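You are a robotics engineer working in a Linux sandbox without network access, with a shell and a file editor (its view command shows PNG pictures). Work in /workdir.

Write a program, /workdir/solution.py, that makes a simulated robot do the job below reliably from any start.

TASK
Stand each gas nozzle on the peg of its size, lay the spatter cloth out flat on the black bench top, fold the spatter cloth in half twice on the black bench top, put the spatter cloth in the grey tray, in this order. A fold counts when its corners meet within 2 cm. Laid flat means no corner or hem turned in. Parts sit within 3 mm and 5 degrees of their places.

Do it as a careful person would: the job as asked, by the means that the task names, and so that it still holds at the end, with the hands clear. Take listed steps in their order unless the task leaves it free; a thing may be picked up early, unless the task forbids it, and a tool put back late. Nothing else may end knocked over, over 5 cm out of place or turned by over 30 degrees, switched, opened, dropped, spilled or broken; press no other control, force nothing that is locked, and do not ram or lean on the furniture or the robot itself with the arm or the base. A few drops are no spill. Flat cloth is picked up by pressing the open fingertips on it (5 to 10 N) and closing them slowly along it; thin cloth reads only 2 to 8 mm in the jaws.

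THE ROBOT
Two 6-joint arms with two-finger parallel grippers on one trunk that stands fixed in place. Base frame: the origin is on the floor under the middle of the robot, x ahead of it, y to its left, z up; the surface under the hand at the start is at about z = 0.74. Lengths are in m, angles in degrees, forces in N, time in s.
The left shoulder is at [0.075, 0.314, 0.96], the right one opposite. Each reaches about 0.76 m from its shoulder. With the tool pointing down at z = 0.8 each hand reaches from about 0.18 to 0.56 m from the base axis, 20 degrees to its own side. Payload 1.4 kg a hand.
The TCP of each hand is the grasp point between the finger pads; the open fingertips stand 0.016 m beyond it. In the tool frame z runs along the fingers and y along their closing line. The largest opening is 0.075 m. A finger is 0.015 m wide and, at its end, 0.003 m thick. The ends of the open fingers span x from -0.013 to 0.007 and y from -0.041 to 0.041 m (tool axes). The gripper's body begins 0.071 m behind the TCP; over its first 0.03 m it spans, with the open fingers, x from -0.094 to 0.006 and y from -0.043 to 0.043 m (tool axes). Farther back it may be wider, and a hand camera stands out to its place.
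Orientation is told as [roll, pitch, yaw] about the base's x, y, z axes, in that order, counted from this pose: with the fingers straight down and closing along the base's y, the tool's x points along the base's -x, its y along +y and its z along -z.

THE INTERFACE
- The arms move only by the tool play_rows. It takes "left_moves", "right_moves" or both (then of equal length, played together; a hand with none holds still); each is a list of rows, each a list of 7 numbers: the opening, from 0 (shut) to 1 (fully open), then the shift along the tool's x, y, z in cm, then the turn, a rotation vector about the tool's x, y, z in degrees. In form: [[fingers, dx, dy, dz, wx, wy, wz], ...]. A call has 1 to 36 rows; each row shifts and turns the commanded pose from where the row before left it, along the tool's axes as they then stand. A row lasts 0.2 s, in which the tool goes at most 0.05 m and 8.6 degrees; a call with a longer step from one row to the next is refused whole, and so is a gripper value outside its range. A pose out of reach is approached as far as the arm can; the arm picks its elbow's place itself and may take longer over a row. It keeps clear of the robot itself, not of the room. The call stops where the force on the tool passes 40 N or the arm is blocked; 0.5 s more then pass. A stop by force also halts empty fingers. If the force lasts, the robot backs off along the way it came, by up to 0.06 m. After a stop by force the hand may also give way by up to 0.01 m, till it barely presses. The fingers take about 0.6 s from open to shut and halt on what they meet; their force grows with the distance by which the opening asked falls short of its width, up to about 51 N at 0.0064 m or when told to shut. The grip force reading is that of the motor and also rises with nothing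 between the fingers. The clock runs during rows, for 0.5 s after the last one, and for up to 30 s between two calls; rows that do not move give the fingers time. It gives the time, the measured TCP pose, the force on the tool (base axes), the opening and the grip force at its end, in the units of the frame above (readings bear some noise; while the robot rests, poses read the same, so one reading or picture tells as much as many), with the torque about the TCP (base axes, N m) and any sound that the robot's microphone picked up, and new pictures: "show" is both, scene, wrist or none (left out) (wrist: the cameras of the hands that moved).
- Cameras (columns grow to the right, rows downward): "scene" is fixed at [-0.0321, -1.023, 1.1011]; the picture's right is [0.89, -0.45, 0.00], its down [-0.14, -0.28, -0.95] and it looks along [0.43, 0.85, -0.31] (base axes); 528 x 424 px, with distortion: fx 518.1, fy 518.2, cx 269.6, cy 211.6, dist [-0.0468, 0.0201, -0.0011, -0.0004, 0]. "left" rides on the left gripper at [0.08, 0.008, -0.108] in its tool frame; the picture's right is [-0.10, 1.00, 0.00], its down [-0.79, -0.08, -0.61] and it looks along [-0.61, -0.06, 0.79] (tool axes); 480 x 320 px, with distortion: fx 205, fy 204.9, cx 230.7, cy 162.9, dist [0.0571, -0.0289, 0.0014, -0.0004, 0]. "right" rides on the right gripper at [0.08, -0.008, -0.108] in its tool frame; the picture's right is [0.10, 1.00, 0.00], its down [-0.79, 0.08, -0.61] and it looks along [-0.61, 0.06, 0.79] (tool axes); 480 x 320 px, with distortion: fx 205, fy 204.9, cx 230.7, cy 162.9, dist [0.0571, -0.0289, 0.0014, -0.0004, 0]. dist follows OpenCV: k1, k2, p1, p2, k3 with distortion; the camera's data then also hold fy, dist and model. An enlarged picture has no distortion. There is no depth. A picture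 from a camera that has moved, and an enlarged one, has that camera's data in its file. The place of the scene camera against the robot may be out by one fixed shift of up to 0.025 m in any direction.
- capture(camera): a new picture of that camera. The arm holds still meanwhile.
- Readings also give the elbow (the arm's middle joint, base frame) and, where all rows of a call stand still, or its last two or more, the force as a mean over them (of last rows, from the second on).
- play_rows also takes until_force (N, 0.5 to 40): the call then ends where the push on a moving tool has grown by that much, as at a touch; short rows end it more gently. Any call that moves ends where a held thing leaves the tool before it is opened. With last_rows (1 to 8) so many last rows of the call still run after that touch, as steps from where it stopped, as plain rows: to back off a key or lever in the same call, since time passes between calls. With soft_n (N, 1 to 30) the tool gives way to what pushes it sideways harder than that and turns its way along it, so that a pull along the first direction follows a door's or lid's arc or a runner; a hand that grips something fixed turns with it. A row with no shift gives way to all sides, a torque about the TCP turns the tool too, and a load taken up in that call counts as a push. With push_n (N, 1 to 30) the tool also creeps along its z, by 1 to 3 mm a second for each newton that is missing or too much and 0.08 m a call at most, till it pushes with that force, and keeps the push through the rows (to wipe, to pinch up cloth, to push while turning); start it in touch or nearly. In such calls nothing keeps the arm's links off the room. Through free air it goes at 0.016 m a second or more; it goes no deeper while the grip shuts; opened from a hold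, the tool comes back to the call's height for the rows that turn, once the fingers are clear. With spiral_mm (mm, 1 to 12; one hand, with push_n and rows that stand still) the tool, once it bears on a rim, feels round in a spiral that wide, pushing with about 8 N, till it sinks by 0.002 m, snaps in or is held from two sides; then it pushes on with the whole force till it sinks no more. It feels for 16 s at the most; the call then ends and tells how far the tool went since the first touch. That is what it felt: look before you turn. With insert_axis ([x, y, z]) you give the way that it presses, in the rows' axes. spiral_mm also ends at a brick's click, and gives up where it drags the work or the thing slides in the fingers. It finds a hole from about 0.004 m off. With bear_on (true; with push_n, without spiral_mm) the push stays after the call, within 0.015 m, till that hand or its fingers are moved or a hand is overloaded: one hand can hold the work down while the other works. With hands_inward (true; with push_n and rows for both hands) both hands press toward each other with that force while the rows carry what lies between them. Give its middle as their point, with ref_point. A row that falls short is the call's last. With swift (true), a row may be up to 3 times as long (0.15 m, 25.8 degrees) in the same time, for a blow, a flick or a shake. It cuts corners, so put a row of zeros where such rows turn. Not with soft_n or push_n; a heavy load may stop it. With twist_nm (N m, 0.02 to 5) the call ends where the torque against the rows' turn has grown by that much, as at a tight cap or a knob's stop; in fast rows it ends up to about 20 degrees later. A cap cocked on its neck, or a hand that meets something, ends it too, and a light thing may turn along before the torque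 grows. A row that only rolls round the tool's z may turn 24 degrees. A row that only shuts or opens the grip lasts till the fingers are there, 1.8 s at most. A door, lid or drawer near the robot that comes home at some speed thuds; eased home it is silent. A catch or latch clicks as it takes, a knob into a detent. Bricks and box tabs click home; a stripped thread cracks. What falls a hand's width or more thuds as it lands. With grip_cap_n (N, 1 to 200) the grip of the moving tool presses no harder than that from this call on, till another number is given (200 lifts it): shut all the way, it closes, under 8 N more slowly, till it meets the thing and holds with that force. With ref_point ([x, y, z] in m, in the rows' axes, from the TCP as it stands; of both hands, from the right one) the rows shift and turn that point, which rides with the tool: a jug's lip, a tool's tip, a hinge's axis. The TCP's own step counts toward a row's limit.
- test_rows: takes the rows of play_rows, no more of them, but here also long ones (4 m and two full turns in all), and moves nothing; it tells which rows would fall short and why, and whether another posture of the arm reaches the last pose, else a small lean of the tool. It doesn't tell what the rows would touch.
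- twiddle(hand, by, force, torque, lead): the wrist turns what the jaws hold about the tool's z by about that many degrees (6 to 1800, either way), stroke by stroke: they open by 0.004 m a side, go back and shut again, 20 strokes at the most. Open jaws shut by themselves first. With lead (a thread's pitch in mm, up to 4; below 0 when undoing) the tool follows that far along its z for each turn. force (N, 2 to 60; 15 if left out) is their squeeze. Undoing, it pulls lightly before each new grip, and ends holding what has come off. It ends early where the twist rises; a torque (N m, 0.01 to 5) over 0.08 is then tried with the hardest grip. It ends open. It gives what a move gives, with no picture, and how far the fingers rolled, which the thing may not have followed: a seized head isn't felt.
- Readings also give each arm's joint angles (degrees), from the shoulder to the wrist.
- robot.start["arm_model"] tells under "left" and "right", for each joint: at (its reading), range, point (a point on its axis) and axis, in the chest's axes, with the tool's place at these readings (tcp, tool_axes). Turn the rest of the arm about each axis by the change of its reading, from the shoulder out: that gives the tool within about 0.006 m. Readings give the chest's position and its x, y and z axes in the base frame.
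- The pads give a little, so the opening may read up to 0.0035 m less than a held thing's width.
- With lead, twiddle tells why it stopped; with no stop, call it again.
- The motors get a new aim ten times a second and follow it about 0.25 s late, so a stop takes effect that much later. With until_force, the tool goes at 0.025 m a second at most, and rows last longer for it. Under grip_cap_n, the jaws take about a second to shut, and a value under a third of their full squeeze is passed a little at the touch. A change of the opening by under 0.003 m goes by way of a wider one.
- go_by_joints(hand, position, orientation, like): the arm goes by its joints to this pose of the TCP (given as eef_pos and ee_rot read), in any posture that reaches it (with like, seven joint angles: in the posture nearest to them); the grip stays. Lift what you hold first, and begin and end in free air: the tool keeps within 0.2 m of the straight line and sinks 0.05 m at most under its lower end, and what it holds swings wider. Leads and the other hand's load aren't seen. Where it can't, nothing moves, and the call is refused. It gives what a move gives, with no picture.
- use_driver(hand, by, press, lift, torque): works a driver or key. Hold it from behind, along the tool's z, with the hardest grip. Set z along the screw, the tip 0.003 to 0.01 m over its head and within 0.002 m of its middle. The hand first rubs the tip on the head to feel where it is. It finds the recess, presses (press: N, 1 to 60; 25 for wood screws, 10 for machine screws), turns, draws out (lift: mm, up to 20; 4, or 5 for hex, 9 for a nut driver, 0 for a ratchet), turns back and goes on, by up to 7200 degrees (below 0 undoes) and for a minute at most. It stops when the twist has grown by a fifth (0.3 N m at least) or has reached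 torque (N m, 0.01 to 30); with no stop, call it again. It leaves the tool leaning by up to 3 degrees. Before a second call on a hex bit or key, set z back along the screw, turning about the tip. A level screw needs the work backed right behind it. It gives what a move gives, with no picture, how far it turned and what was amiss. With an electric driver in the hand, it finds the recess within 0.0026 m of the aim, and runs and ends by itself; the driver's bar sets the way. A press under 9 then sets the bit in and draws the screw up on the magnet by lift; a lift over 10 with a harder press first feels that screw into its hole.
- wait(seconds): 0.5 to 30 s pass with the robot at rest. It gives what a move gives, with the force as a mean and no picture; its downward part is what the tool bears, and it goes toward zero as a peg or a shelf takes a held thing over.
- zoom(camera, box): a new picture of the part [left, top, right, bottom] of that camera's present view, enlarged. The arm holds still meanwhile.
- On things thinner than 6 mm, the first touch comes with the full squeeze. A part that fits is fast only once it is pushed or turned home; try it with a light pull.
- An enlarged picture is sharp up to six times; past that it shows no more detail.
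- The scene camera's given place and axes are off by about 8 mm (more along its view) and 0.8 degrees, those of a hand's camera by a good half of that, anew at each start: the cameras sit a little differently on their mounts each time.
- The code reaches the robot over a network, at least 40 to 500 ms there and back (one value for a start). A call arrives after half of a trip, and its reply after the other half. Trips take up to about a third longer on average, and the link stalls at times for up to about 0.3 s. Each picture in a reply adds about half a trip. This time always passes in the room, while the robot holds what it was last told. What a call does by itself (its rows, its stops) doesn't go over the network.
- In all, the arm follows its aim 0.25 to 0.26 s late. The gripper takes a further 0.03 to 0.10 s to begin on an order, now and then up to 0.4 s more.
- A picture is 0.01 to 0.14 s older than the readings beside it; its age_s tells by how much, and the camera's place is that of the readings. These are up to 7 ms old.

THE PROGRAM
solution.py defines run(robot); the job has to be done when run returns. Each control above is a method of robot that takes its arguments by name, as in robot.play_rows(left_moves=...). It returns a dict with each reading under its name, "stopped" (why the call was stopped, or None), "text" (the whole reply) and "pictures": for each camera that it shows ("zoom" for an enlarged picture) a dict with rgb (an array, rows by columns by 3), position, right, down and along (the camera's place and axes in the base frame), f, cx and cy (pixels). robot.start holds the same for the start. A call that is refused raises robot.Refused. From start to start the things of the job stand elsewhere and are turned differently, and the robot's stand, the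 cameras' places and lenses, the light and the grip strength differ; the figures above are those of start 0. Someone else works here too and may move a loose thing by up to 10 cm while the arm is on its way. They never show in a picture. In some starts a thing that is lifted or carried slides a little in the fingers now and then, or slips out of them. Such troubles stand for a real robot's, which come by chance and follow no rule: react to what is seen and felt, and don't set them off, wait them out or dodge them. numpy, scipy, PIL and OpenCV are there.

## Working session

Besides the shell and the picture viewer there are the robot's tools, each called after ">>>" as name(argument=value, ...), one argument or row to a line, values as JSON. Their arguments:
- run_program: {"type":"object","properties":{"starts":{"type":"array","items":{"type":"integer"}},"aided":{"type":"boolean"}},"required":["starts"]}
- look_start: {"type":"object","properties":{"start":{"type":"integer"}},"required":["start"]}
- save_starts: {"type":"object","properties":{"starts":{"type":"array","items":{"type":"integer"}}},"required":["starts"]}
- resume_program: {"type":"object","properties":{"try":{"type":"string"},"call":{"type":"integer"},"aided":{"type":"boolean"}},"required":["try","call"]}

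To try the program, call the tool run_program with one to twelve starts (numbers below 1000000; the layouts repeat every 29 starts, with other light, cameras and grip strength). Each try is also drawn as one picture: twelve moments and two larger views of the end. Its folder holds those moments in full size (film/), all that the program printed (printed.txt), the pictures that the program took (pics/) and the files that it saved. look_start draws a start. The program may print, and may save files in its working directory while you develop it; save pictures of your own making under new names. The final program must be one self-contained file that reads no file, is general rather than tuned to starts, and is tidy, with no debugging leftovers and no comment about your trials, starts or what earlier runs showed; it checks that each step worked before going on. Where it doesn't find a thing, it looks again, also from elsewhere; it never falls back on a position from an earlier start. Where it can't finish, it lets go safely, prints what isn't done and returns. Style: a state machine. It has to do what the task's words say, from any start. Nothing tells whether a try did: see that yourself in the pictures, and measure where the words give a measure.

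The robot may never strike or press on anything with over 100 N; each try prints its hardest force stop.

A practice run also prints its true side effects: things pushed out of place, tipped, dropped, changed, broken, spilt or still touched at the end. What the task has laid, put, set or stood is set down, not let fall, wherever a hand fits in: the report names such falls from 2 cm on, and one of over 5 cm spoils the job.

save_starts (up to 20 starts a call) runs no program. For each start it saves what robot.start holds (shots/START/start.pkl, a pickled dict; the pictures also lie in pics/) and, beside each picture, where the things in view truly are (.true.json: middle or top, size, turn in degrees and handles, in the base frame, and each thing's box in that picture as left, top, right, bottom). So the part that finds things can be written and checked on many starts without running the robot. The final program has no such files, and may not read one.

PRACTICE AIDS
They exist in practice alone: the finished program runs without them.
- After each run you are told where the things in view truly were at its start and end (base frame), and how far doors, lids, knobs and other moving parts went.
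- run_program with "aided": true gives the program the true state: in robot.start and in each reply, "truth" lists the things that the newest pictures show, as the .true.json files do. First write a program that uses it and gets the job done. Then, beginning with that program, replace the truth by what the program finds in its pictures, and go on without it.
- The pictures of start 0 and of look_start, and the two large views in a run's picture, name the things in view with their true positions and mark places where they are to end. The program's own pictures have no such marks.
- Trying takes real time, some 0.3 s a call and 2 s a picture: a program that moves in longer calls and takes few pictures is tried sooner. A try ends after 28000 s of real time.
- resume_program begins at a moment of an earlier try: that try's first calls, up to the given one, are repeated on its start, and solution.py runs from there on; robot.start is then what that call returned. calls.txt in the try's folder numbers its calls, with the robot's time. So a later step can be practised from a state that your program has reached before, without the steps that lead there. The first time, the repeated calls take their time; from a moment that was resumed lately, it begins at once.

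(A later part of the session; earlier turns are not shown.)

>>> run_program(
  starts=[1,2,3,5,6,9,10,14,16,17,20,21],
  aided=true,
)

```text
start 1: the program ran to its end; ended at 402 s after 255 calls; force stops 0; side effects: none; picture: runs/069_start1/film.png
truly, at the start (base frame, m): ten millimetre gas nozzle middle [0.388, 0.447, 0.756], turned -37.0 degrees; thirteen millimetre gas nozzle middle [0.467, 0.362, 0.758], turned -84.0 degrees; sixteen millimetre gas nozzle middle [0.412, 0.398, 0.759], turned -49.0 degrees; nineteen millimetre gas nozzle middle [0.491, 0.42, 0.761], turned -2.0 degrees; twenty-two millimetre gas nozzle middle [0.573, 0.395, 0.762], turned 152.0 degrees; twenty-five millimetre gas nozzle middle [0.499, 0.472, 0.763], turned 113.0 degrees; spatter cloth middle [0.43, 0.041, 0.745], its own corners [[0.397, 0.009, 0.744], [0.306, -0.185, 0.741], [0.324, -0.053, 0.742], [0.591, 0.266, 0.765]], 51% lying open; black bench top top [0.55, 0.02, 0.74], turned -90.0 degrees; grey tray top [0.436, -0.385, 0.744], turned -109.0 degrees
truly, at the end (base frame, m): ten millimetre gas nozzle middle [0.388, 0.447, 0.756], turned -37.0 degrees; thirteen millimetre gas nozzle middle [0.467, 0.362, 0.758], turned -84.0 degrees; sixteen millimetre gas nozzle middle [0.412, 0.398, 0.759], turned -49.0 degrees; nineteen millimetre gas nozzle middle [0.491, 0.42, 0.761], turned -2.0 degrees; twenty-two millimetre gas nozzle middle [0.573, 0.395, 0.762], turned 152.0 degrees; twenty-five millimetre gas nozzle middle [0.499, 0.472, 0.763], turned 113.0 degrees; spatter cloth middle [0.504, -0.003, 0.746], its own corners [[0.542, -0.003, 0.747], [0.552, 0.015, 0.741], [0.564, 0.011, 0.741], [0.656, 0.027, 0.764]], 34% lying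 open; black bench top top [0.55, 0.02, 0.74], turned -90.0 degrees; grey tray top [0.436, -0.385, 0.744], turned -109.0 degrees; nozzle leaflet middle [0.73, 0.261, 0.873], turned -90.0 degrees; grey tray middle [0.436, -0.385, 0.757], turned -109.0 degrees
0.02 (0.008, 0.014, 0.09) 0
#40 [2.2][2.5] hang[301,283] dx[22,49] t45 laid[-22,-7,-3,0] nosmooth [-22,-7,-3,0] 13
#64 T the hands do not get to their places
#86 T the hands do not get to their places
#108 T the hands do not get to their places
seen [10,78,7,76] [39,84,2,1]
#152 f1 [-43,3][-38,10] imb [None,None]
#169 turned [-25,-35][-6,3] -30
#205 held [2.5,6.1] [[42,22],[38,29]]
#249 f2 max 149 0-1[-56,-87] 3-2[22,7] 0-3[-90,-97] 1-2[-11,-3] z[5,1,1,75]
real 832

start 2: the program ran to its end; ended at 346 s after 242 calls; force stops 0; side effects: spatter cloth is still touched; picture: runs/069_start2/film.png
truly, at the start (base frame, m): ten millimetre gas nozzle middle [0.421, 0.461, 0.756], turned -51.0 degrees; thirteen millimetre gas nozzle middle [0.381, 0.414, 0.758], turned 133.0 degrees; sixteen millimetre gas nozzle middle [0.37, 0.327, 0.759], turned -24.0 degrees; nineteen millimetre gas nozzle middle [0.494, 0.387, 0.761], turned 112.0 degrees; twenty-two millimetre gas nozzle middle [0.334, 0.464, 0.762], turned -111.0 degrees; twenty-five millimetre gas nozzle middle [0.301, 0.36, 0.763], turned 32.0 degrees; spatter cloth middle [0.414, -0.014, 0.745], its own corners [[0.381, -0.046, 0.744], [0.294, -0.241, 0.741], [0.309, -0.109, 0.742], [0.571, 0.214, 0.765]], 52% lying open; black bench top top [0.55, -0.03, 0.74], turned -90.0 degrees; grey tray top [0.408, -0.443, 0.744], turned -104.0 degrees; wide bush middle [0.395, 0.79, 0.757], turned -90.0 degrees; corner boss middle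 [0.45, 0.79, 0.757], turned -90.0 degrees; wide bush middle [0.395, 0.84, 0.757], turned -90.0 degrees; slotted top plate middle [0.32, 0.885, 0.766], turned -90.0 degrees; corner boss middle [0.5, 0.79, 0.757], turned -90.0 degrees
truly, at the end (base frame, m): ten millimetre gas nozzle middle [0.421, 0.461, 0.756], turned -51.0 degrees; thirteen millimetre gas nozzle middle [0.381, 0.414, 0.758], turned 133.0 degrees; sixteen millimetre gas nozzle middle [0.37, 0.327, 0.759], turned -24.0 degrees; twenty-two millimetre gas nozzle middle [0.334, 0.464, 0.762], turned -111.0 degrees; twenty-five millimetre gas nozzle middle [0.301, 0.36, 0.763], turned 32.0 degrees; spatter cloth middle [0.456, 0.003, 0.75], its own corners [[0.578, 0.046, 0.754], [0.559, 0.028, 0.741], [0.56, 0.043, 0.741], [0.583, 0.055, 0.754]], 25% lying open; black bench top top [0.55, -0.03, 0.74], turned -90.0 degrees; grey tray top [0.408, -0.443, 0.744], turned -104.0 degrees; nozzle leaflet middle [0.733, 0.195, 0.873], turned -86.0 degrees
0.048 (0.012, 0.011, 0.09) 0
#38 [2.5][2.7] hang[290,279] dx[2,52] t45 laid[-35,-20,0,-1] nosmooth [-35,-20,0,-1] 30
#86 [2.5,2.7] hang[257,279] dx[31,15] t45 laid[-26,-5,-2,-20] [-1,3,-3,-5] 9
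seen [8,16,5,-5] [5,4,4,0]
#138 f1 [-7,4][-8,4] imb [-1,4]
#155 turned [-7,-3][-7,-3] -35
#193 held [7.6,3.3] [[38,23],[39,26]]
#234 f2 max 71 0-1[2,-2] 3-2[9,-17] 0-3[0,1] 1-2[8,-13] z[64,1,1,69]
real 813

start 3: the program ran to its end; ended at 269 s after 183 calls; force stops 0; side effects: spatter cloth is still touched; picture: runs/069_start3/film.png
truly, at the start (base frame, m): ten millimetre gas nozzle middle [0.576, 0.411, 0.756], turned 22.0 degrees; thirteen millimetre gas nozzle middle [0.347, 0.555, 0.758], turned 43.0 degrees; sixteen millimetre gas nozzle middle [0.516, 0.437, 0.759], turned 3.0 degrees; nineteen millimetre gas nozzle middle [0.486, 0.507, 0.761], turned 97.0 degrees; twenty-two millimetre gas nozzle middle [0.401, 0.509, 0.762], turned -118.0 degrees; twenty-five millimetre gas nozzle middle [0.506, 0.582, 0.763], turned 49.0 degrees; spatter cloth middle [0.509, 0.082, 0.745], its own corners [[0.477, 0.049, 0.744], [0.394, -0.148, 0.741], [0.406, -0.016, 0.742], [0.662, 0.312, 0.765]], 51% lying open; black bench top top [0.6, 0.07, 0.74], turned -90.0 degrees; grey tray top [0.519, -0.32, 0.744], turned -85.0 degrees
truly, at the end (base frame, m): ten millimetre gas nozzle middle [0.576, 0.411, 0.756], turned 22.0 degrees; thirteen millimetre gas nozzle middle [0.347, 0.555, 0.758], turned 43.0 degrees; sixteen millimetre gas nozzle middle [0.516, 0.437, 0.759], turned 3.0 degrees; nineteen millimetre gas nozzle middle [0.486, 0.507, 0.761], turned 97.0 degrees; twenty-two millimetre gas nozzle middle [0.401, 0.509, 0.762], turned -118.0 degrees; twenty-five millimetre gas nozzle middle [0.506, 0.582, 0.763], turned 49.0 degrees; spatter cloth middle [0.473, 0.015, 0.763], its own corners [[0.537, 0.067, 0.848],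 [0.587, 0.073, 0.741], [0.595, 0.073, 0.743], [0.537, 0.066, 0.856]], 26% lying open; black bench top top [0.6, 0.07, 0.74], turned -90.0 degrees; grey tray top [0.519, -0.32, 0.744], turned -85.0 degrees; grey tray middle [0.519, -0.32, 0.757], turned -85.0 degrees; nozzle leaflet middle [0.812, 0.282, 0.873], turned -84.0 degrees
0.02 (0.006, 0.011, 0.09) 1
#39 [2.2][2.4] hang[298,270] dx[36,58] t56 laid[-17,-2,-3,-19] nosmooth [-17,-2,-3,-19] 17
#80 [2.5,2.4] hang[247,269] dx[13,36] t55 laid[-34,-4,-3,-15] [-2,1,-3,1] 7
seen [0,10,7,3] [4,4,4,2]
#131 f1 [-7,9][-2,8] imb [2,11]
#148 turned [-10,-2][-8,2] -15
#183 TROUBLE the far end of the cloth is not to be seen
real 582

start 5: the program ran to its end; ended at 567 s after 473 calls; force stops 0; side effects: spatter cloth is still touched; picture: runs/069_start5/film.png
truly, at the start (base frame, m): ten millimetre gas nozzle middle [0.416, 0.41, 0.756], turned 133.0 degrees; thirteen millimetre gas nozzle middle [0.365, 0.492, 0.758], turned -154.0 degrees; sixteen millimetre gas nozzle middle [0.306, 0.417, 0.759], turned -116.0 degrees; nineteen millimetre gas nozzle middle [0.567, 0.499, 0.761], turned -131.0 degrees; twenty-two millimetre gas nozzle middle [0.473, 0.343, 0.762], turned -62.0 degrees; twenty-five millimetre gas nozzle middle [0.604, 0.345, 0.763], turned -87.0 degrees; spatter cloth middle [0.462, -0.047, 0.745], its own corners [[0.424, -0.073, 0.744], [0.306, -0.252, 0.741], [0.343, -0.124, 0.742], [0.654, 0.153, 0.765]], 52% lying open; black bench top top [0.6, -0.03, 0.74], turned -90.0 degrees; grey tray top [0.469, -0.455, 0.744], turned -95.0 degrees; wide bush middle [0.445, 0.79, 0.757], turned -90.0 degrees; corner boss middle [0.5, 0.79, 0.757], turned -90.0 degrees
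truly, at the end (base frame, m): ten millimetre gas nozzle middle [0.416, 0.41, 0.756], turned 133.0 degrees; sixteen millimetre gas nozzle middle [0.306, 0.417, 0.759], turned -116.0 degrees; nineteen millimetre gas nozzle middle [0.567, 0.499, 0.761], turned -131.0 degrees; twenty-two millimetre gas nozzle middle [0.473, 0.343, 0.762], turned -62.0 degrees; twenty-five millimetre gas nozzle middle [0.604, 0.345, 0.763], turned -87.0 degrees; spatter cloth middle [0.502, -0.013, 0.751], its own corners [[0.543, 0.089, 0.743], [0.55, 0.095, 0.741], [0.552, 0.084, 0.743], [0.576, 0.054, 0.745]], 23% lying open; black bench top top [0.6, -0.03, 0.74], turned -90.0 degrees; grey tray top [0.469, -0.455, 0.744], turned -95.0 degrees; grey tray middle [0.469, -0.455, 0.757], turned -95.0 degrees; nozzle leaflet middle [0.792, 0.284, 0.873], turned -81.0 degrees; wide bush middle [0.445, 0.79, 0.757], turned -90.0 degrees
0.048 (0.008, 0.014, 0.09) 1
#40 [2.3][2.7] hang[307,273] dx[12,50] t56 laid[-23,-33,-3,-4] nosmooth [-23,-33,-3,-4] 24
#123 T the fingers get no hold on the cloth
#202 T the fingers get no hold on the cloth
#279 T the fingers get no hold on the cloth
seen [-23,11,5,-24] [7,6,4,1]
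#324 f1 [56,-3][17,-2] imb [48,24]
#350 turned [21,52][7,15] -15
#391 held [2.3,3.0] [[37,23],[41,26]]
#432 f2 max 56 0-1[-3,-21] 3-2[9,-39] 0-3[-15,33] 1-2[-3,16] z[5,1,3,4]
#473 TROUBLE the fingers get no hold on the folded cloth
real 1260

start 6: the program ran to its end; ended at 315 s after 248 calls; force stops 0; side effects: none; picture: runs/069_start6/film.png
truly, at the start (base frame, m): ten millimetre gas nozzle middle [0.524, 0.439, 0.756], turned 126.0 degrees; thirteen millimetre gas nozzle middle [0.65, 0.454, 0.758], turned 172.0 degrees; sixteen millimetre gas nozzle middle [0.439, 0.428, 0.759], turned -138.0 degrees; nineteen millimetre gas nozzle middle [0.31, 0.47, 0.761], turned 123.0 degrees; twenty-two millimetre gas nozzle middle [0.426, 0.492, 0.762], turned -53.0 degrees; twenty-five millimetre gas nozzle middle [0.329, 0.597, 0.763], turned 134.0 degrees; spatter cloth middle [0.445, 0.08, 0.745], its own corners [[0.406, 0.056, 0.744], [0.279, -0.116, 0.741], [0.322, 0.01, 0.742], [0.648, 0.268, 0.765]], 51% lying open; black bench top top [0.6, 0.07, 0.74], turned -90.0 degrees; grey tray top [0.451, -0.37, 0.744], turned -90.0 degrees; grey tray middle [0.451, -0.37, 0.757], turned -90.0 degrees
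truly, at the end (base frame, m): ten millimetre gas nozzle middle [0.524, 0.439, 0.756], turned 126.0 degrees; thirteen millimetre gas nozzle middle [0.65, 0.454, 0.758], turned 172.0 degrees; sixteen millimetre gas nozzle middle [0.439, 0.428, 0.759], turned -138.0 degrees; nineteen millimetre gas nozzle middle [0.31, 0.47, 0.761], turned 123.0 degrees; twenty-two millimetre gas nozzle middle [0.426, 0.492, 0.762], turned -53.0 degrees; twenty-five millimetre gas nozzle middle [0.329, 0.597, 0.763], turned 134.0 degrees; spatter cloth middle [0.493, 0.031, 0.745], its own corners [[0.619, 0.095, 0.745], [0.569, 0.112, 0.741], [0.575, 0.12, 0.743], [0.633, 0.105, 0.744]], 28% lying open; black bench top top [0.6, 0.07, 0.74], turned -90.0 degrees; grey tray top [0.451, -0.37, 0.744], turned -90.0 degrees; nozzle leaflet middle [0.801, 0.32, 0.873], turned -85.0 degrees; grey tray middle [0.451, -0.37, 0.757], turned -90.0 degrees
0.02 (0.012, 0.011, 0.09) 0
#41 [2.3][2.3] hang[301,266] dx[31,90] t50 laid[-43,-15,0,1] nosmooth [-43,-15,0,1] 33
#96 [2.3,0.3][3.0] hang[262,281] dx[21,9] t50 laid[-26,-3,-1,-3] [0,4,-2,3] 5
seen [-4,5,-1,5] [6,3,0,2]
#147 f1 [-7,9][-5,8] imb [3,-1]
#164 turned [-9,-4][-9,-4] -10
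#200 held [2.6,5.9] [[37,20],[43,30]]
#241 f2 max 64 0-1[52,-8] 3-2[60,-5] 0-3[-12,-12] 1-2[-5,-9] z[5,1,3,4]
#248 TROUBLE the hands do not get to their places
real 787

start 9: the program ran to its end; ended at 313 s after 241 calls; force stops 0; side effects: none; picture: runs/069_start9/film.png
truly, at the start (base frame, m): ten millimetre gas nozzle middle [0.324, 0.467, 0.756], turned -64.0 degrees; thirteen millimetre gas nozzle middle [0.531, 0.441, 0.758], turned 64.0 degrees; sixteen millimetre gas nozzle middle [0.394, 0.433, 0.759], turned 120.0 degrees; nineteen millimetre gas nozzle middle [0.451, 0.391, 0.761], turned 170.0 degrees; twenty-two millimetre gas nozzle middle [0.674, 0.578, 0.762], turned 68.0 degrees; twenty-five millimetre gas nozzle middle [0.646, 0.404, 0.763], turned -13.0 degrees; spatter cloth middle [0.481, 0.056, 0.745], its own corners [[0.445, 0.027, 0.744], [0.34, -0.159, 0.741], [0.368, -0.029, 0.742], [0.659, 0.268, 0.765]], 51% lying open; black bench top top [0.6, 0.02, 0.74], turned -90.0 degrees; grey tray top [0.552, -0.376, 0.744], turned -103.0 degrees
truly, at the end (base frame, m): ten millimetre gas nozzle middle [0.324, 0.467, 0.756], turned -64.0 degrees; thirteen millimetre gas nozzle middle [0.531, 0.441, 0.758], turned 64.0 degrees; sixteen millimetre gas nozzle middle [0.394, 0.433, 0.759], turned 120.0 degrees; nineteen millimetre gas nozzle middle [0.451, 0.391, 0.761], turned 170.0 degrees; twenty-two millimetre gas nozzle middle [0.674, 0.578, 0.762], turned 68.0 degrees; twenty-five millimetre gas nozzle middle [0.646, 0.404, 0.763], turned -13.0 degrees; spatter cloth middle [0.533, 0.032, 0.745], its own corners [[0.662, 0.126, 0.749], [0.622, 0.067, 0.741], [0.633, 0.068, 0.742], [0.666, 0.127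, 0.741]], 32% lying open; black bench top top [0.6, 0.02, 0.74], turned -90.0 degrees; grey tray top [0.552, -0.376, 0.744], turned -103.0 degrees; grey tray middle [0.552, -0.376, 0.757], turned -103.0 degrees
0.048 (0.006, 0.011, 0.09) 0
#40 [2.4][2.4] hang[298,269] dx[28,44] t55 laid[-18,-11,-4,-10] nosmooth [-18,-11,-4,-10] 14
#84 [2.4,2.4] hang[253,273] dx[41,32] t54 laid[-38,-5,-5,-3] [-4,0,-5,3] 6
seen [-4,8,0,3] [7,3,2,1]
#137 f1 [-8,7][-4,8] imb [3,9]
#163 turned [-9,-5][-8,-2] -10
#196 held [3.6,4.4] [[39,19],[42,27]]
#237 f2 max 98 0-1[1,10] 3-2[-16,-13] 0-3[7,20] 1-2[-11,-3] z[73,1,3,98]
real 766

start 10: the program ran to its end; ended at 330 s after 196 calls; force stops 0; side effects: spatter cloth is still touched; picture: runs/069_start10/film.png
truly, at the start (base frame, m): ten millimetre gas nozzle middle [0.449, 0.48, 0.756], turned 47.0 degrees; thirteen millimetre gas nozzle middle [0.584, 0.433, 0.758], turned 77.0 degrees; sixteen millimetre gas nozzle middle [0.323, 0.357, 0.759], turned -120.0 degrees; nineteen millimetre gas nozzle middle [0.382, 0.352, 0.761], turned 14.0 degrees; twenty-two millimetre gas nozzle middle [0.637, 0.454, 0.762], turned 86.0 degrees; twenty-five millimetre gas nozzle middle [0.469, 0.361, 0.763], turned 137.0 degrees; spatter cloth middle [0.44, -0.046, 0.745], its own corners [[0.4, -0.069, 0.744], [0.267, -0.236, 0.741], [0.315, -0.112, 0.742], [0.649, 0.135, 0.765]], 52% lying open; black bench top top [0.6, -0.03, 0.74], turned -90.0 degrees; grey tray top [0.508, -0.455, 0.744], turned -92.0 degrees
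truly, at the end (base frame, m): ten millimetre gas nozzle middle [0.449, 0.48, 0.756], turned 47.0 degrees; thirteen millimetre gas nozzle middle [0.584, 0.433, 0.758], turned 77.0 degrees; sixteen millimetre gas nozzle middle [0.323, 0.357, 0.759], turned -120.0 degrees; nineteen millimetre gas nozzle middle [0.382, 0.352, 0.761], turned 14.0 degrees; twenty-two millimetre gas nozzle middle [0.637, 0.454, 0.762], turned 86.0 degrees; twenty-five millimetre gas nozzle middle [0.469, 0.361, 0.763], turned 137.0 degrees; spatter cloth middle [0.436, 0.012, 0.787], its own corners [[0.424, 0.096, 0.898], [0.581, 0.074, 0.741], [0.586, 0.076, 0.743], [0.408, 0.065, 0.914]], 26% lying open; black bench top top [0.6, -0.03, 0.74], turned -90.0 degrees; grey tray top [0.508, -0.455, 0.744], turned -92.0 degrees; nozzle leaflet middle [0.785, 0.311, 0.873], turned -95.0 degrees; grey tray middle [0.508, -0.455, 0.757], turned -92.0 degrees
0.02 (0.008, 0.014, 0.09) 1
#40 [2.3][2.3] hang[298,268] dx[31,42] t54 laid[-13,-52,-1,2] nosmooth [-13,-52,-1,2] 29
#87 [2.3,2.3] hang[272,263] dx[26,22] t54 laid[-32,-15,-1,-5] [-5,-1,-4,3] 5
seen [-9,12,7,2] [8,3,5,1]
#140 f1 [24,6][-4,5] imb [21,6]
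#166 turned [4,23][-6,-1] -10
#196 TROUBLE the far end of the cloth is not to be seen
real 681

start 14: the program ran to its end; ended at 392 s after 242 calls; force stops 0; side effects: spatter cloth is still touched; picture: runs/069_start14/film.png
truly, at the start (base frame, m): ten millimetre gas nozzle middle [0.405, 0.496, 0.756], turned 58.0 degrees; thirteen millimetre gas nozzle middle [0.295, 0.395, 0.758], turned -3.0 degrees; sixteen millimetre gas nozzle middle [0.34, 0.44, 0.759], turned -85.0 degrees; nineteen millimetre gas nozzle middle [0.488, 0.425, 0.761], turned 105.0 degrees; twenty-two millimetre gas nozzle middle [0.538, 0.446, 0.762], turned 90.0 degrees; twenty-five millimetre gas nozzle middle [0.411, 0.404, 0.763], turned 34.0 degrees; spatter cloth middle [0.346, 0.026, 0.745], its own corners [[0.308, 0.0, 0.744], [0.187, -0.177, 0.741], [0.226, -0.05, 0.742], [0.541, 0.222, 0.765]], 52% lying open; black bench top top [0.5, 0.02, 0.74], turned -90.0 degrees; grey tray top [0.422, -0.388, 0.744], turned -93.0 degrees; wide bush middle [0.345, 0.84, 0.757], turned -90.0 degrees; corner boss middle [0.4, 0.84, 0.757], turned -90.0 degrees; wide bush middle [0.345, 0.89, 0.757], turned -90.0 degrees
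truly, at the end (base frame, m): ten millimetre gas nozzle middle [0.405, 0.496, 0.756], turned 58.0 degrees; thirteen millimetre gas nozzle middle [0.295, 0.395, 0.758], turned -3.0 degrees; sixteen millimetre gas nozzle middle [0.34, 0.44, 0.759], turned -85.0 degrees; nineteen millimetre gas nozzle middle [0.488, 0.425, 0.761], turned 105.0 degrees; twenty-two millimetre gas nozzle middle [0.538, 0.446, 0.762], turned 90.0 degrees; twenty-five millimetre gas nozzle middle [0.411, 0.404, 0.763], turned 34.0 degrees; spatter cloth middle [0.381, -0.004, 0.79], its own corners [[0.374, 0.09, 0.893], [0.512, 0.059, 0.741], [0.514, 0.065, 0.743], [0.373, 0.084, 0.895]], 25% lying open; black bench top top [0.5, 0.02, 0.74], turned -90.0 degrees; grey tray top [0.422, -0.388, 0.744], turned -93.0 degrees; grey tray middle [0.422, -0.388, 0.757], turned -93.0 degrees; nozzle leaflet middle [0.701, 0.382, 0.873], turned -85.0 degrees
0.048 (0.012, 0.011, 0.09) 1
#47 [2.4][2.3] hang[293,262] dx[48,50] t42 laid[-16,1,-3,-20] nosmooth [-16,1,-3,-20] 19
#71 T the hands do not get to their places
#95 T the hands do not get to their places
#144 [2.3,2.3] hang[264,283] dx[21,18] t43 laid[-32,-5,-3,-29] [0,5,-4,-11] 14
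seen [4,10,5,-15] [12,4,1,2]
#193 f1 [5,5][-6,2] imb [1,1]
#210 turned [-2,9][-4,-6] -10
#242 TROUBLE the far end of the cloth is not to be seen
real 793

start 16: the program ran to its end; ended at 329 s after 236 calls; force stops 0; side effects: none; picture: runs/069_start16/film.png
truly, at the start (base frame, m): ten millimetre gas nozzle middle [0.509, 0.462, 0.756], turned 104.0 degrees; thirteen millimetre gas nozzle middle [0.572, 0.454, 0.758], turned 134.0 degrees; sixteen millimetre gas nozzle middle [0.584, 0.519, 0.759], turned -167.0 degrees; nineteen millimetre gas nozzle middle [0.449, 0.542, 0.761], turned -46.0 degrees; twenty-two millimetre gas nozzle middle [0.389, 0.542, 0.762], turned -120.0 degrees; twenty-five millimetre gas nozzle middle [0.351, 0.387, 0.763], turned 68.0 degrees; spatter cloth middle [0.45, 0.046, 0.745], its own corners [[0.417, 0.014, 0.744], [0.323, -0.178, 0.741], [0.342, -0.046, 0.742], [0.614, 0.269, 0.765]], 51% lying open; black bench top top [0.6, 0.02, 0.74], turned -90.0 degrees; grey tray top [0.45, -0.38, 0.744], turned -72.0 degrees; wide bush middle [0.445, 0.84, 0.757], turned -90.0 degrees; grey tray middle [0.45, -0.38, 0.757], turned -72.0 degrees
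truly, at the end (base frame, m): ten millimetre gas nozzle middle [0.509, 0.462, 0.756], turned 104.0 degrees; thirteen millimetre gas nozzle middle [0.572, 0.454, 0.758], turned 134.0 degrees; sixteen millimetre gas nozzle middle [0.584, 0.519, 0.759], turned -167.0 degrees; nineteen millimetre gas nozzle middle [0.449, 0.542, 0.761], turned -46.0 degrees; twenty-two millimetre gas nozzle middle [0.389, 0.542, 0.762], turned -120.0 degrees; twenty-five millimetre gas nozzle middle [0.351, 0.387, 0.763], turned 68.0 degrees; spatter cloth middle [0.52, -0.019, 0.742], its own corners [[0.316, 0.119, 0.745], [0.742, 0.015, 0.741], [0.757, -0.026, 0.741], [0.343, 0.121, 0.741]], 54% lying open; black bench top top [0.6, 0.02, 0.74], turned -90.0 degrees; grey tray top [0.45, -0.38, 0.744], turned -72.0 degrees; grey tray middle [0.45, -0.38, 0.757], turned -72.0 degrees
0.02 (0.006, 0.011, 0.09) 0
#42 [2.0][2.3] hang[290,284] dx[-5,80] t50 laid[-20,-3,0,1] nosmooth [-20,-3,0,1] 13
#83 [2.3,2.3] hang[252,282] dx[2,32] t53 laid[-28,-3,-17,-39] [-3,4,-16,-31] 16
#140 [0.0,2.3][2.0] hang[276,279] dx[5,34] t53 laid[-21,-29,1,0] [-2,-2,0,4] 8
seen [-4,-2,2,7] [7,2,2,2]
#194 f1 [-12,25][33,28] imb [-2,19]
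#220 turned [-27,-2][-15,41] -10
#236 TROUBLE the near end of the cloth is not where it was
real 696

start 17: the program ran to its end; ended at 199 s after 123 calls; force stops 0; side effects: none; picture: runs/069_start17/film.png
truly, at the start (base frame, m): ten millimetre gas nozzle middle [0.581, 0.482, 0.756], turned 22.0 degrees; thirteen millimetre gas nozzle middle [0.456, 0.399, 0.758], turned -76.0 degrees; sixteen millimetre gas nozzle middle [0.408, 0.298, 0.759], turned 171.0 degrees; nineteen millimetre gas nozzle middle [0.53, 0.393, 0.761], turned 13.0 degrees; twenty-two millimetre gas nozzle middle [0.595, 0.36, 0.762], turned 129.0 degrees; twenty-five millimetre gas nozzle middle [0.286, 0.37, 0.763], turned 22.0 degrees; spatter cloth middle [0.406, -0.053, 0.745], its own corners [[0.367, -0.079, 0.744], [0.246, -0.255, 0.741], [0.285, -0.128, 0.742], [0.602, 0.142, 0.765]], 52% lying open; black bench top top [0.55, -0.08, 0.74], turned -90.0 degrees; grey tray top [0.437, -0.46, 0.744], turned -85.0 degrees; wide bush middle [0.395, 0.74, 0.757], turned -90.0 degrees; corner boss middle [0.45, 0.74, 0.757], turned -90.0 degrees; wide bush middle [0.395, 0.79, 0.757], turned -90.0 degrees; slotted top plate middle [0.32, 0.835, 0.766], turned -90.0 degrees; corner boss middle [0.5, 0.74, 0.757], turned -90.0 degrees; corner boss middle [0.45, 0.79, 0.757], turned -90.0 degrees; grey tray middle [0.437, -0.46, 0.757], turned -85.0 degrees
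truly, at the end (base frame, m): ten millimetre gas nozzle middle [0.581, 0.482, 0.756], turned 22.0 degrees; thirteen millimetre gas nozzle middle [0.456, 0.399, 0.758], turned -76.0 degrees; sixteen millimetre gas nozzle middle [0.408, 0.298, 0.759], turned 171.0 degrees; nineteen millimetre gas nozzle middle [0.53, 0.393, 0.761], turned 13.0 degrees; twenty-two millimetre gas nozzle middle [0.595, 0.36, 0.762], turned 129.0 degrees; twenty-five millimetre gas nozzle middle [0.286, 0.37, 0.763], turned 22.0 degrees; spatter cloth middle [0.389, -0.076, 0.741], its own corners [[0.208, 0.147, 0.741], [0.21, -0.29, 0.743], [0.562, -0.294, 0.741], [0.561, 0.144, 0.741]], 100% lying open; black bench top top [0.55, -0.08, 0.74], turned -90.0 degrees; grey tray middle [0.437, -0.46, 0.757], turned -85.0 degrees; nozzle leaflet middle [0.762, 0.131, 0.873], turned -93.0 degrees
0.048 (0.008, 0.014, 0.09) 0
#44 [2.4][2.4] hang[315,284] dx[5,38] t46 laid[-23,-5,0,3] nosmooth [-23,-5,0,3] 17
#92 [2.4,2.3] hang[255,272] dx[28,33] t45 laid[-38,-5,0,-1] [-3,2,-2,3] 6
seen [42,-24,109,4] [7,2,101,2]
#123 TROUBLE an edge of the cloth is not where it was
real 375

start 20: the program ran to its end; ended at 196 s after 140 calls; force stops 0; side effects: none; picture: runs/069_start20/film.png
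truly, at the start (base frame, m): ten millimetre gas nozzle middle [0.322, 0.466, 0.756], turned 17.0 degrees; thirteen millimetre gas nozzle middle [0.444, 0.328, 0.758], turned 23.0 degrees; sixteen millimetre gas nozzle middle [0.313, 0.325, 0.759], turned -15.0 degrees; nineteen millimetre gas nozzle middle [0.311, 0.389, 0.761], turned -18.0 degrees; twenty-two millimetre gas nozzle middle [0.527, 0.513, 0.762], turned -100.0 degrees; twenty-five millimetre gas nozzle middle [0.459, 0.384, 0.763], turned -45.0 degrees; spatter cloth middle [0.449, -0.036, 0.745], its own corners [[0.407, -0.058, 0.744], [0.271, -0.222, 0.741], [0.322, -0.099, 0.742], [0.665, 0.135, 0.764]], 52% lying open; black bench top top [0.55, -0.03, 0.74], turned -90.0 degrees; grey tray top [0.451, -0.444, 0.744], turned -88.0 degrees; nozzle leaflet middle [0.711, 0.342, 0.873], turned -89.0 degrees
truly, at the end (base frame, m): ten millimetre gas nozzle middle [0.322, 0.466, 0.756], turned 17.0 degrees; thirteen millimetre gas nozzle middle [0.444, 0.328, 0.758], turned 23.0 degrees; sixteen millimetre gas nozzle middle [0.313, 0.325, 0.759], turned -15.0 degrees; nineteen millimetre gas nozzle middle [0.311, 0.389, 0.761], turned -18.0 degrees; twenty-two millimetre gas nozzle middle [0.527, 0.513, 0.762], turned -100.0 degrees; twenty-five millimetre gas nozzle middle [0.459, 0.384, 0.763], turned -45.0 degrees; spatter cloth middle [0.387, -0.04, 0.741], its own corners [[0.216, 0.195, 0.741], [0.199, -0.245, 0.741], [0.551, -0.265, 0.741], [0.568, 0.17, 0.741]], 100% lying open; black bench top top [0.55, -0.03, 0.74], turned -90.0 degrees; grey tray top [0.451, -0.444, 0.744], turned -88.0 degrees; grey tray middle [0.451, -0.444, 0.757], turned -88.0 degrees; nozzle leaflet middle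 [0.711, 0.342, 0.873], turned -89.0 degrees
0.02 (0.012, 0.011, 0.09) 1
#41 [2.4][2.4] hang[295,281] dx[15,32] t45 laid[-20,-4,-1,-9] nosmooth [-20,-4,-1,-9] 21
#109 [0.0,2.4][2.8] hang[282,258] dx[26,28] t45 laid[-28,-5,-3,-3] [0,3,-5,3] 6
seen [31,-71,89,3] [5,5,86,2]
#140 TROUBLE an edge of the cloth is not where it was
real 417

start 21: the program ran to its end; ended at 197 s after 144 calls; force stops 0; side effects: none; picture: runs/069_start21/film.png
truly, at the start (base frame, m): ten millimetre gas nozzle middle [0.378, 0.471, 0.756], turned 170.0 degrees; thirteen millimetre gas nozzle middle [0.285, 0.463, 0.758], turned 46.0 degrees; sixteen millimetre gas nozzle middle [0.468, 0.596, 0.759], turned -119.0 degrees; nineteen millimetre gas nozzle middle [0.408, 0.623, 0.761], turned 20.0 degrees; twenty-two millimetre gas nozzle middle [0.387, 0.542, 0.762], turned 0.0 degrees; twenty-five millimetre gas nozzle middle [0.571, 0.507, 0.763], turned -29.0 degrees; spatter cloth middle [0.515, 0.141, 0.745], its own corners [[0.477, 0.116, 0.744], [0.351, -0.058, 0.741], [0.393, 0.073, 0.742], [0.729, 0.32, 0.752]], 52% lying open; black bench top top [0.6, 0.12, 0.74], turned -90.0 degrees; grey tray top [0.555, -0.311, 0.744], turned -92.0 degrees
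truly, at the end (base frame, m): ten millimetre gas nozzle middle [0.378, 0.471, 0.756], turned 170.0 degrees; thirteen millimetre gas nozzle middle [0.285, 0.463, 0.758], turned 46.0 degrees; sixteen millimetre gas nozzle middle [0.468, 0.596, 0.759], turned -119.0 degrees; nineteen millimetre gas nozzle middle [0.408, 0.623, 0.761], turned 20.0 degrees; twenty-two millimetre gas nozzle middle [0.387, 0.542, 0.762], turned 0.0 degrees; twenty-five millimetre gas nozzle middle [0.571, 0.507, 0.763], turned -29.0 degrees; spatter cloth middle [0.349, 0.082, 0.75], its own corners [[0.274, 0.224, 0.743], [0.311, -0.171, 0.748], [0.33, 0.096, 0.754], [0.554, 0.246, 0.745]], 42% lying open; black bench top top [0.6, 0.12, 0.74], turned -90.0 degrees; grey tray top [0.555, -0.311, 0.744], turned -92.0 degrees; grey tray middle [0.555, -0.311, 0.757], turned -92.0 degrees
0.048 (0.006, 0.011, 0.09) 1
#41 [3.0][3.6] hang[253,82] dx[37,18] t56 laid[-43,-82,-170,-69] nosmooth [-43,-82,-170,-69] 38
#70 T a corner of the cloth is not where it was
#97 T a corner of the cloth is not where it was
#124 T a corner of the cloth is not where it was
seen [-33,-26,-10,-27] [1,28,266,10]
real 340
```

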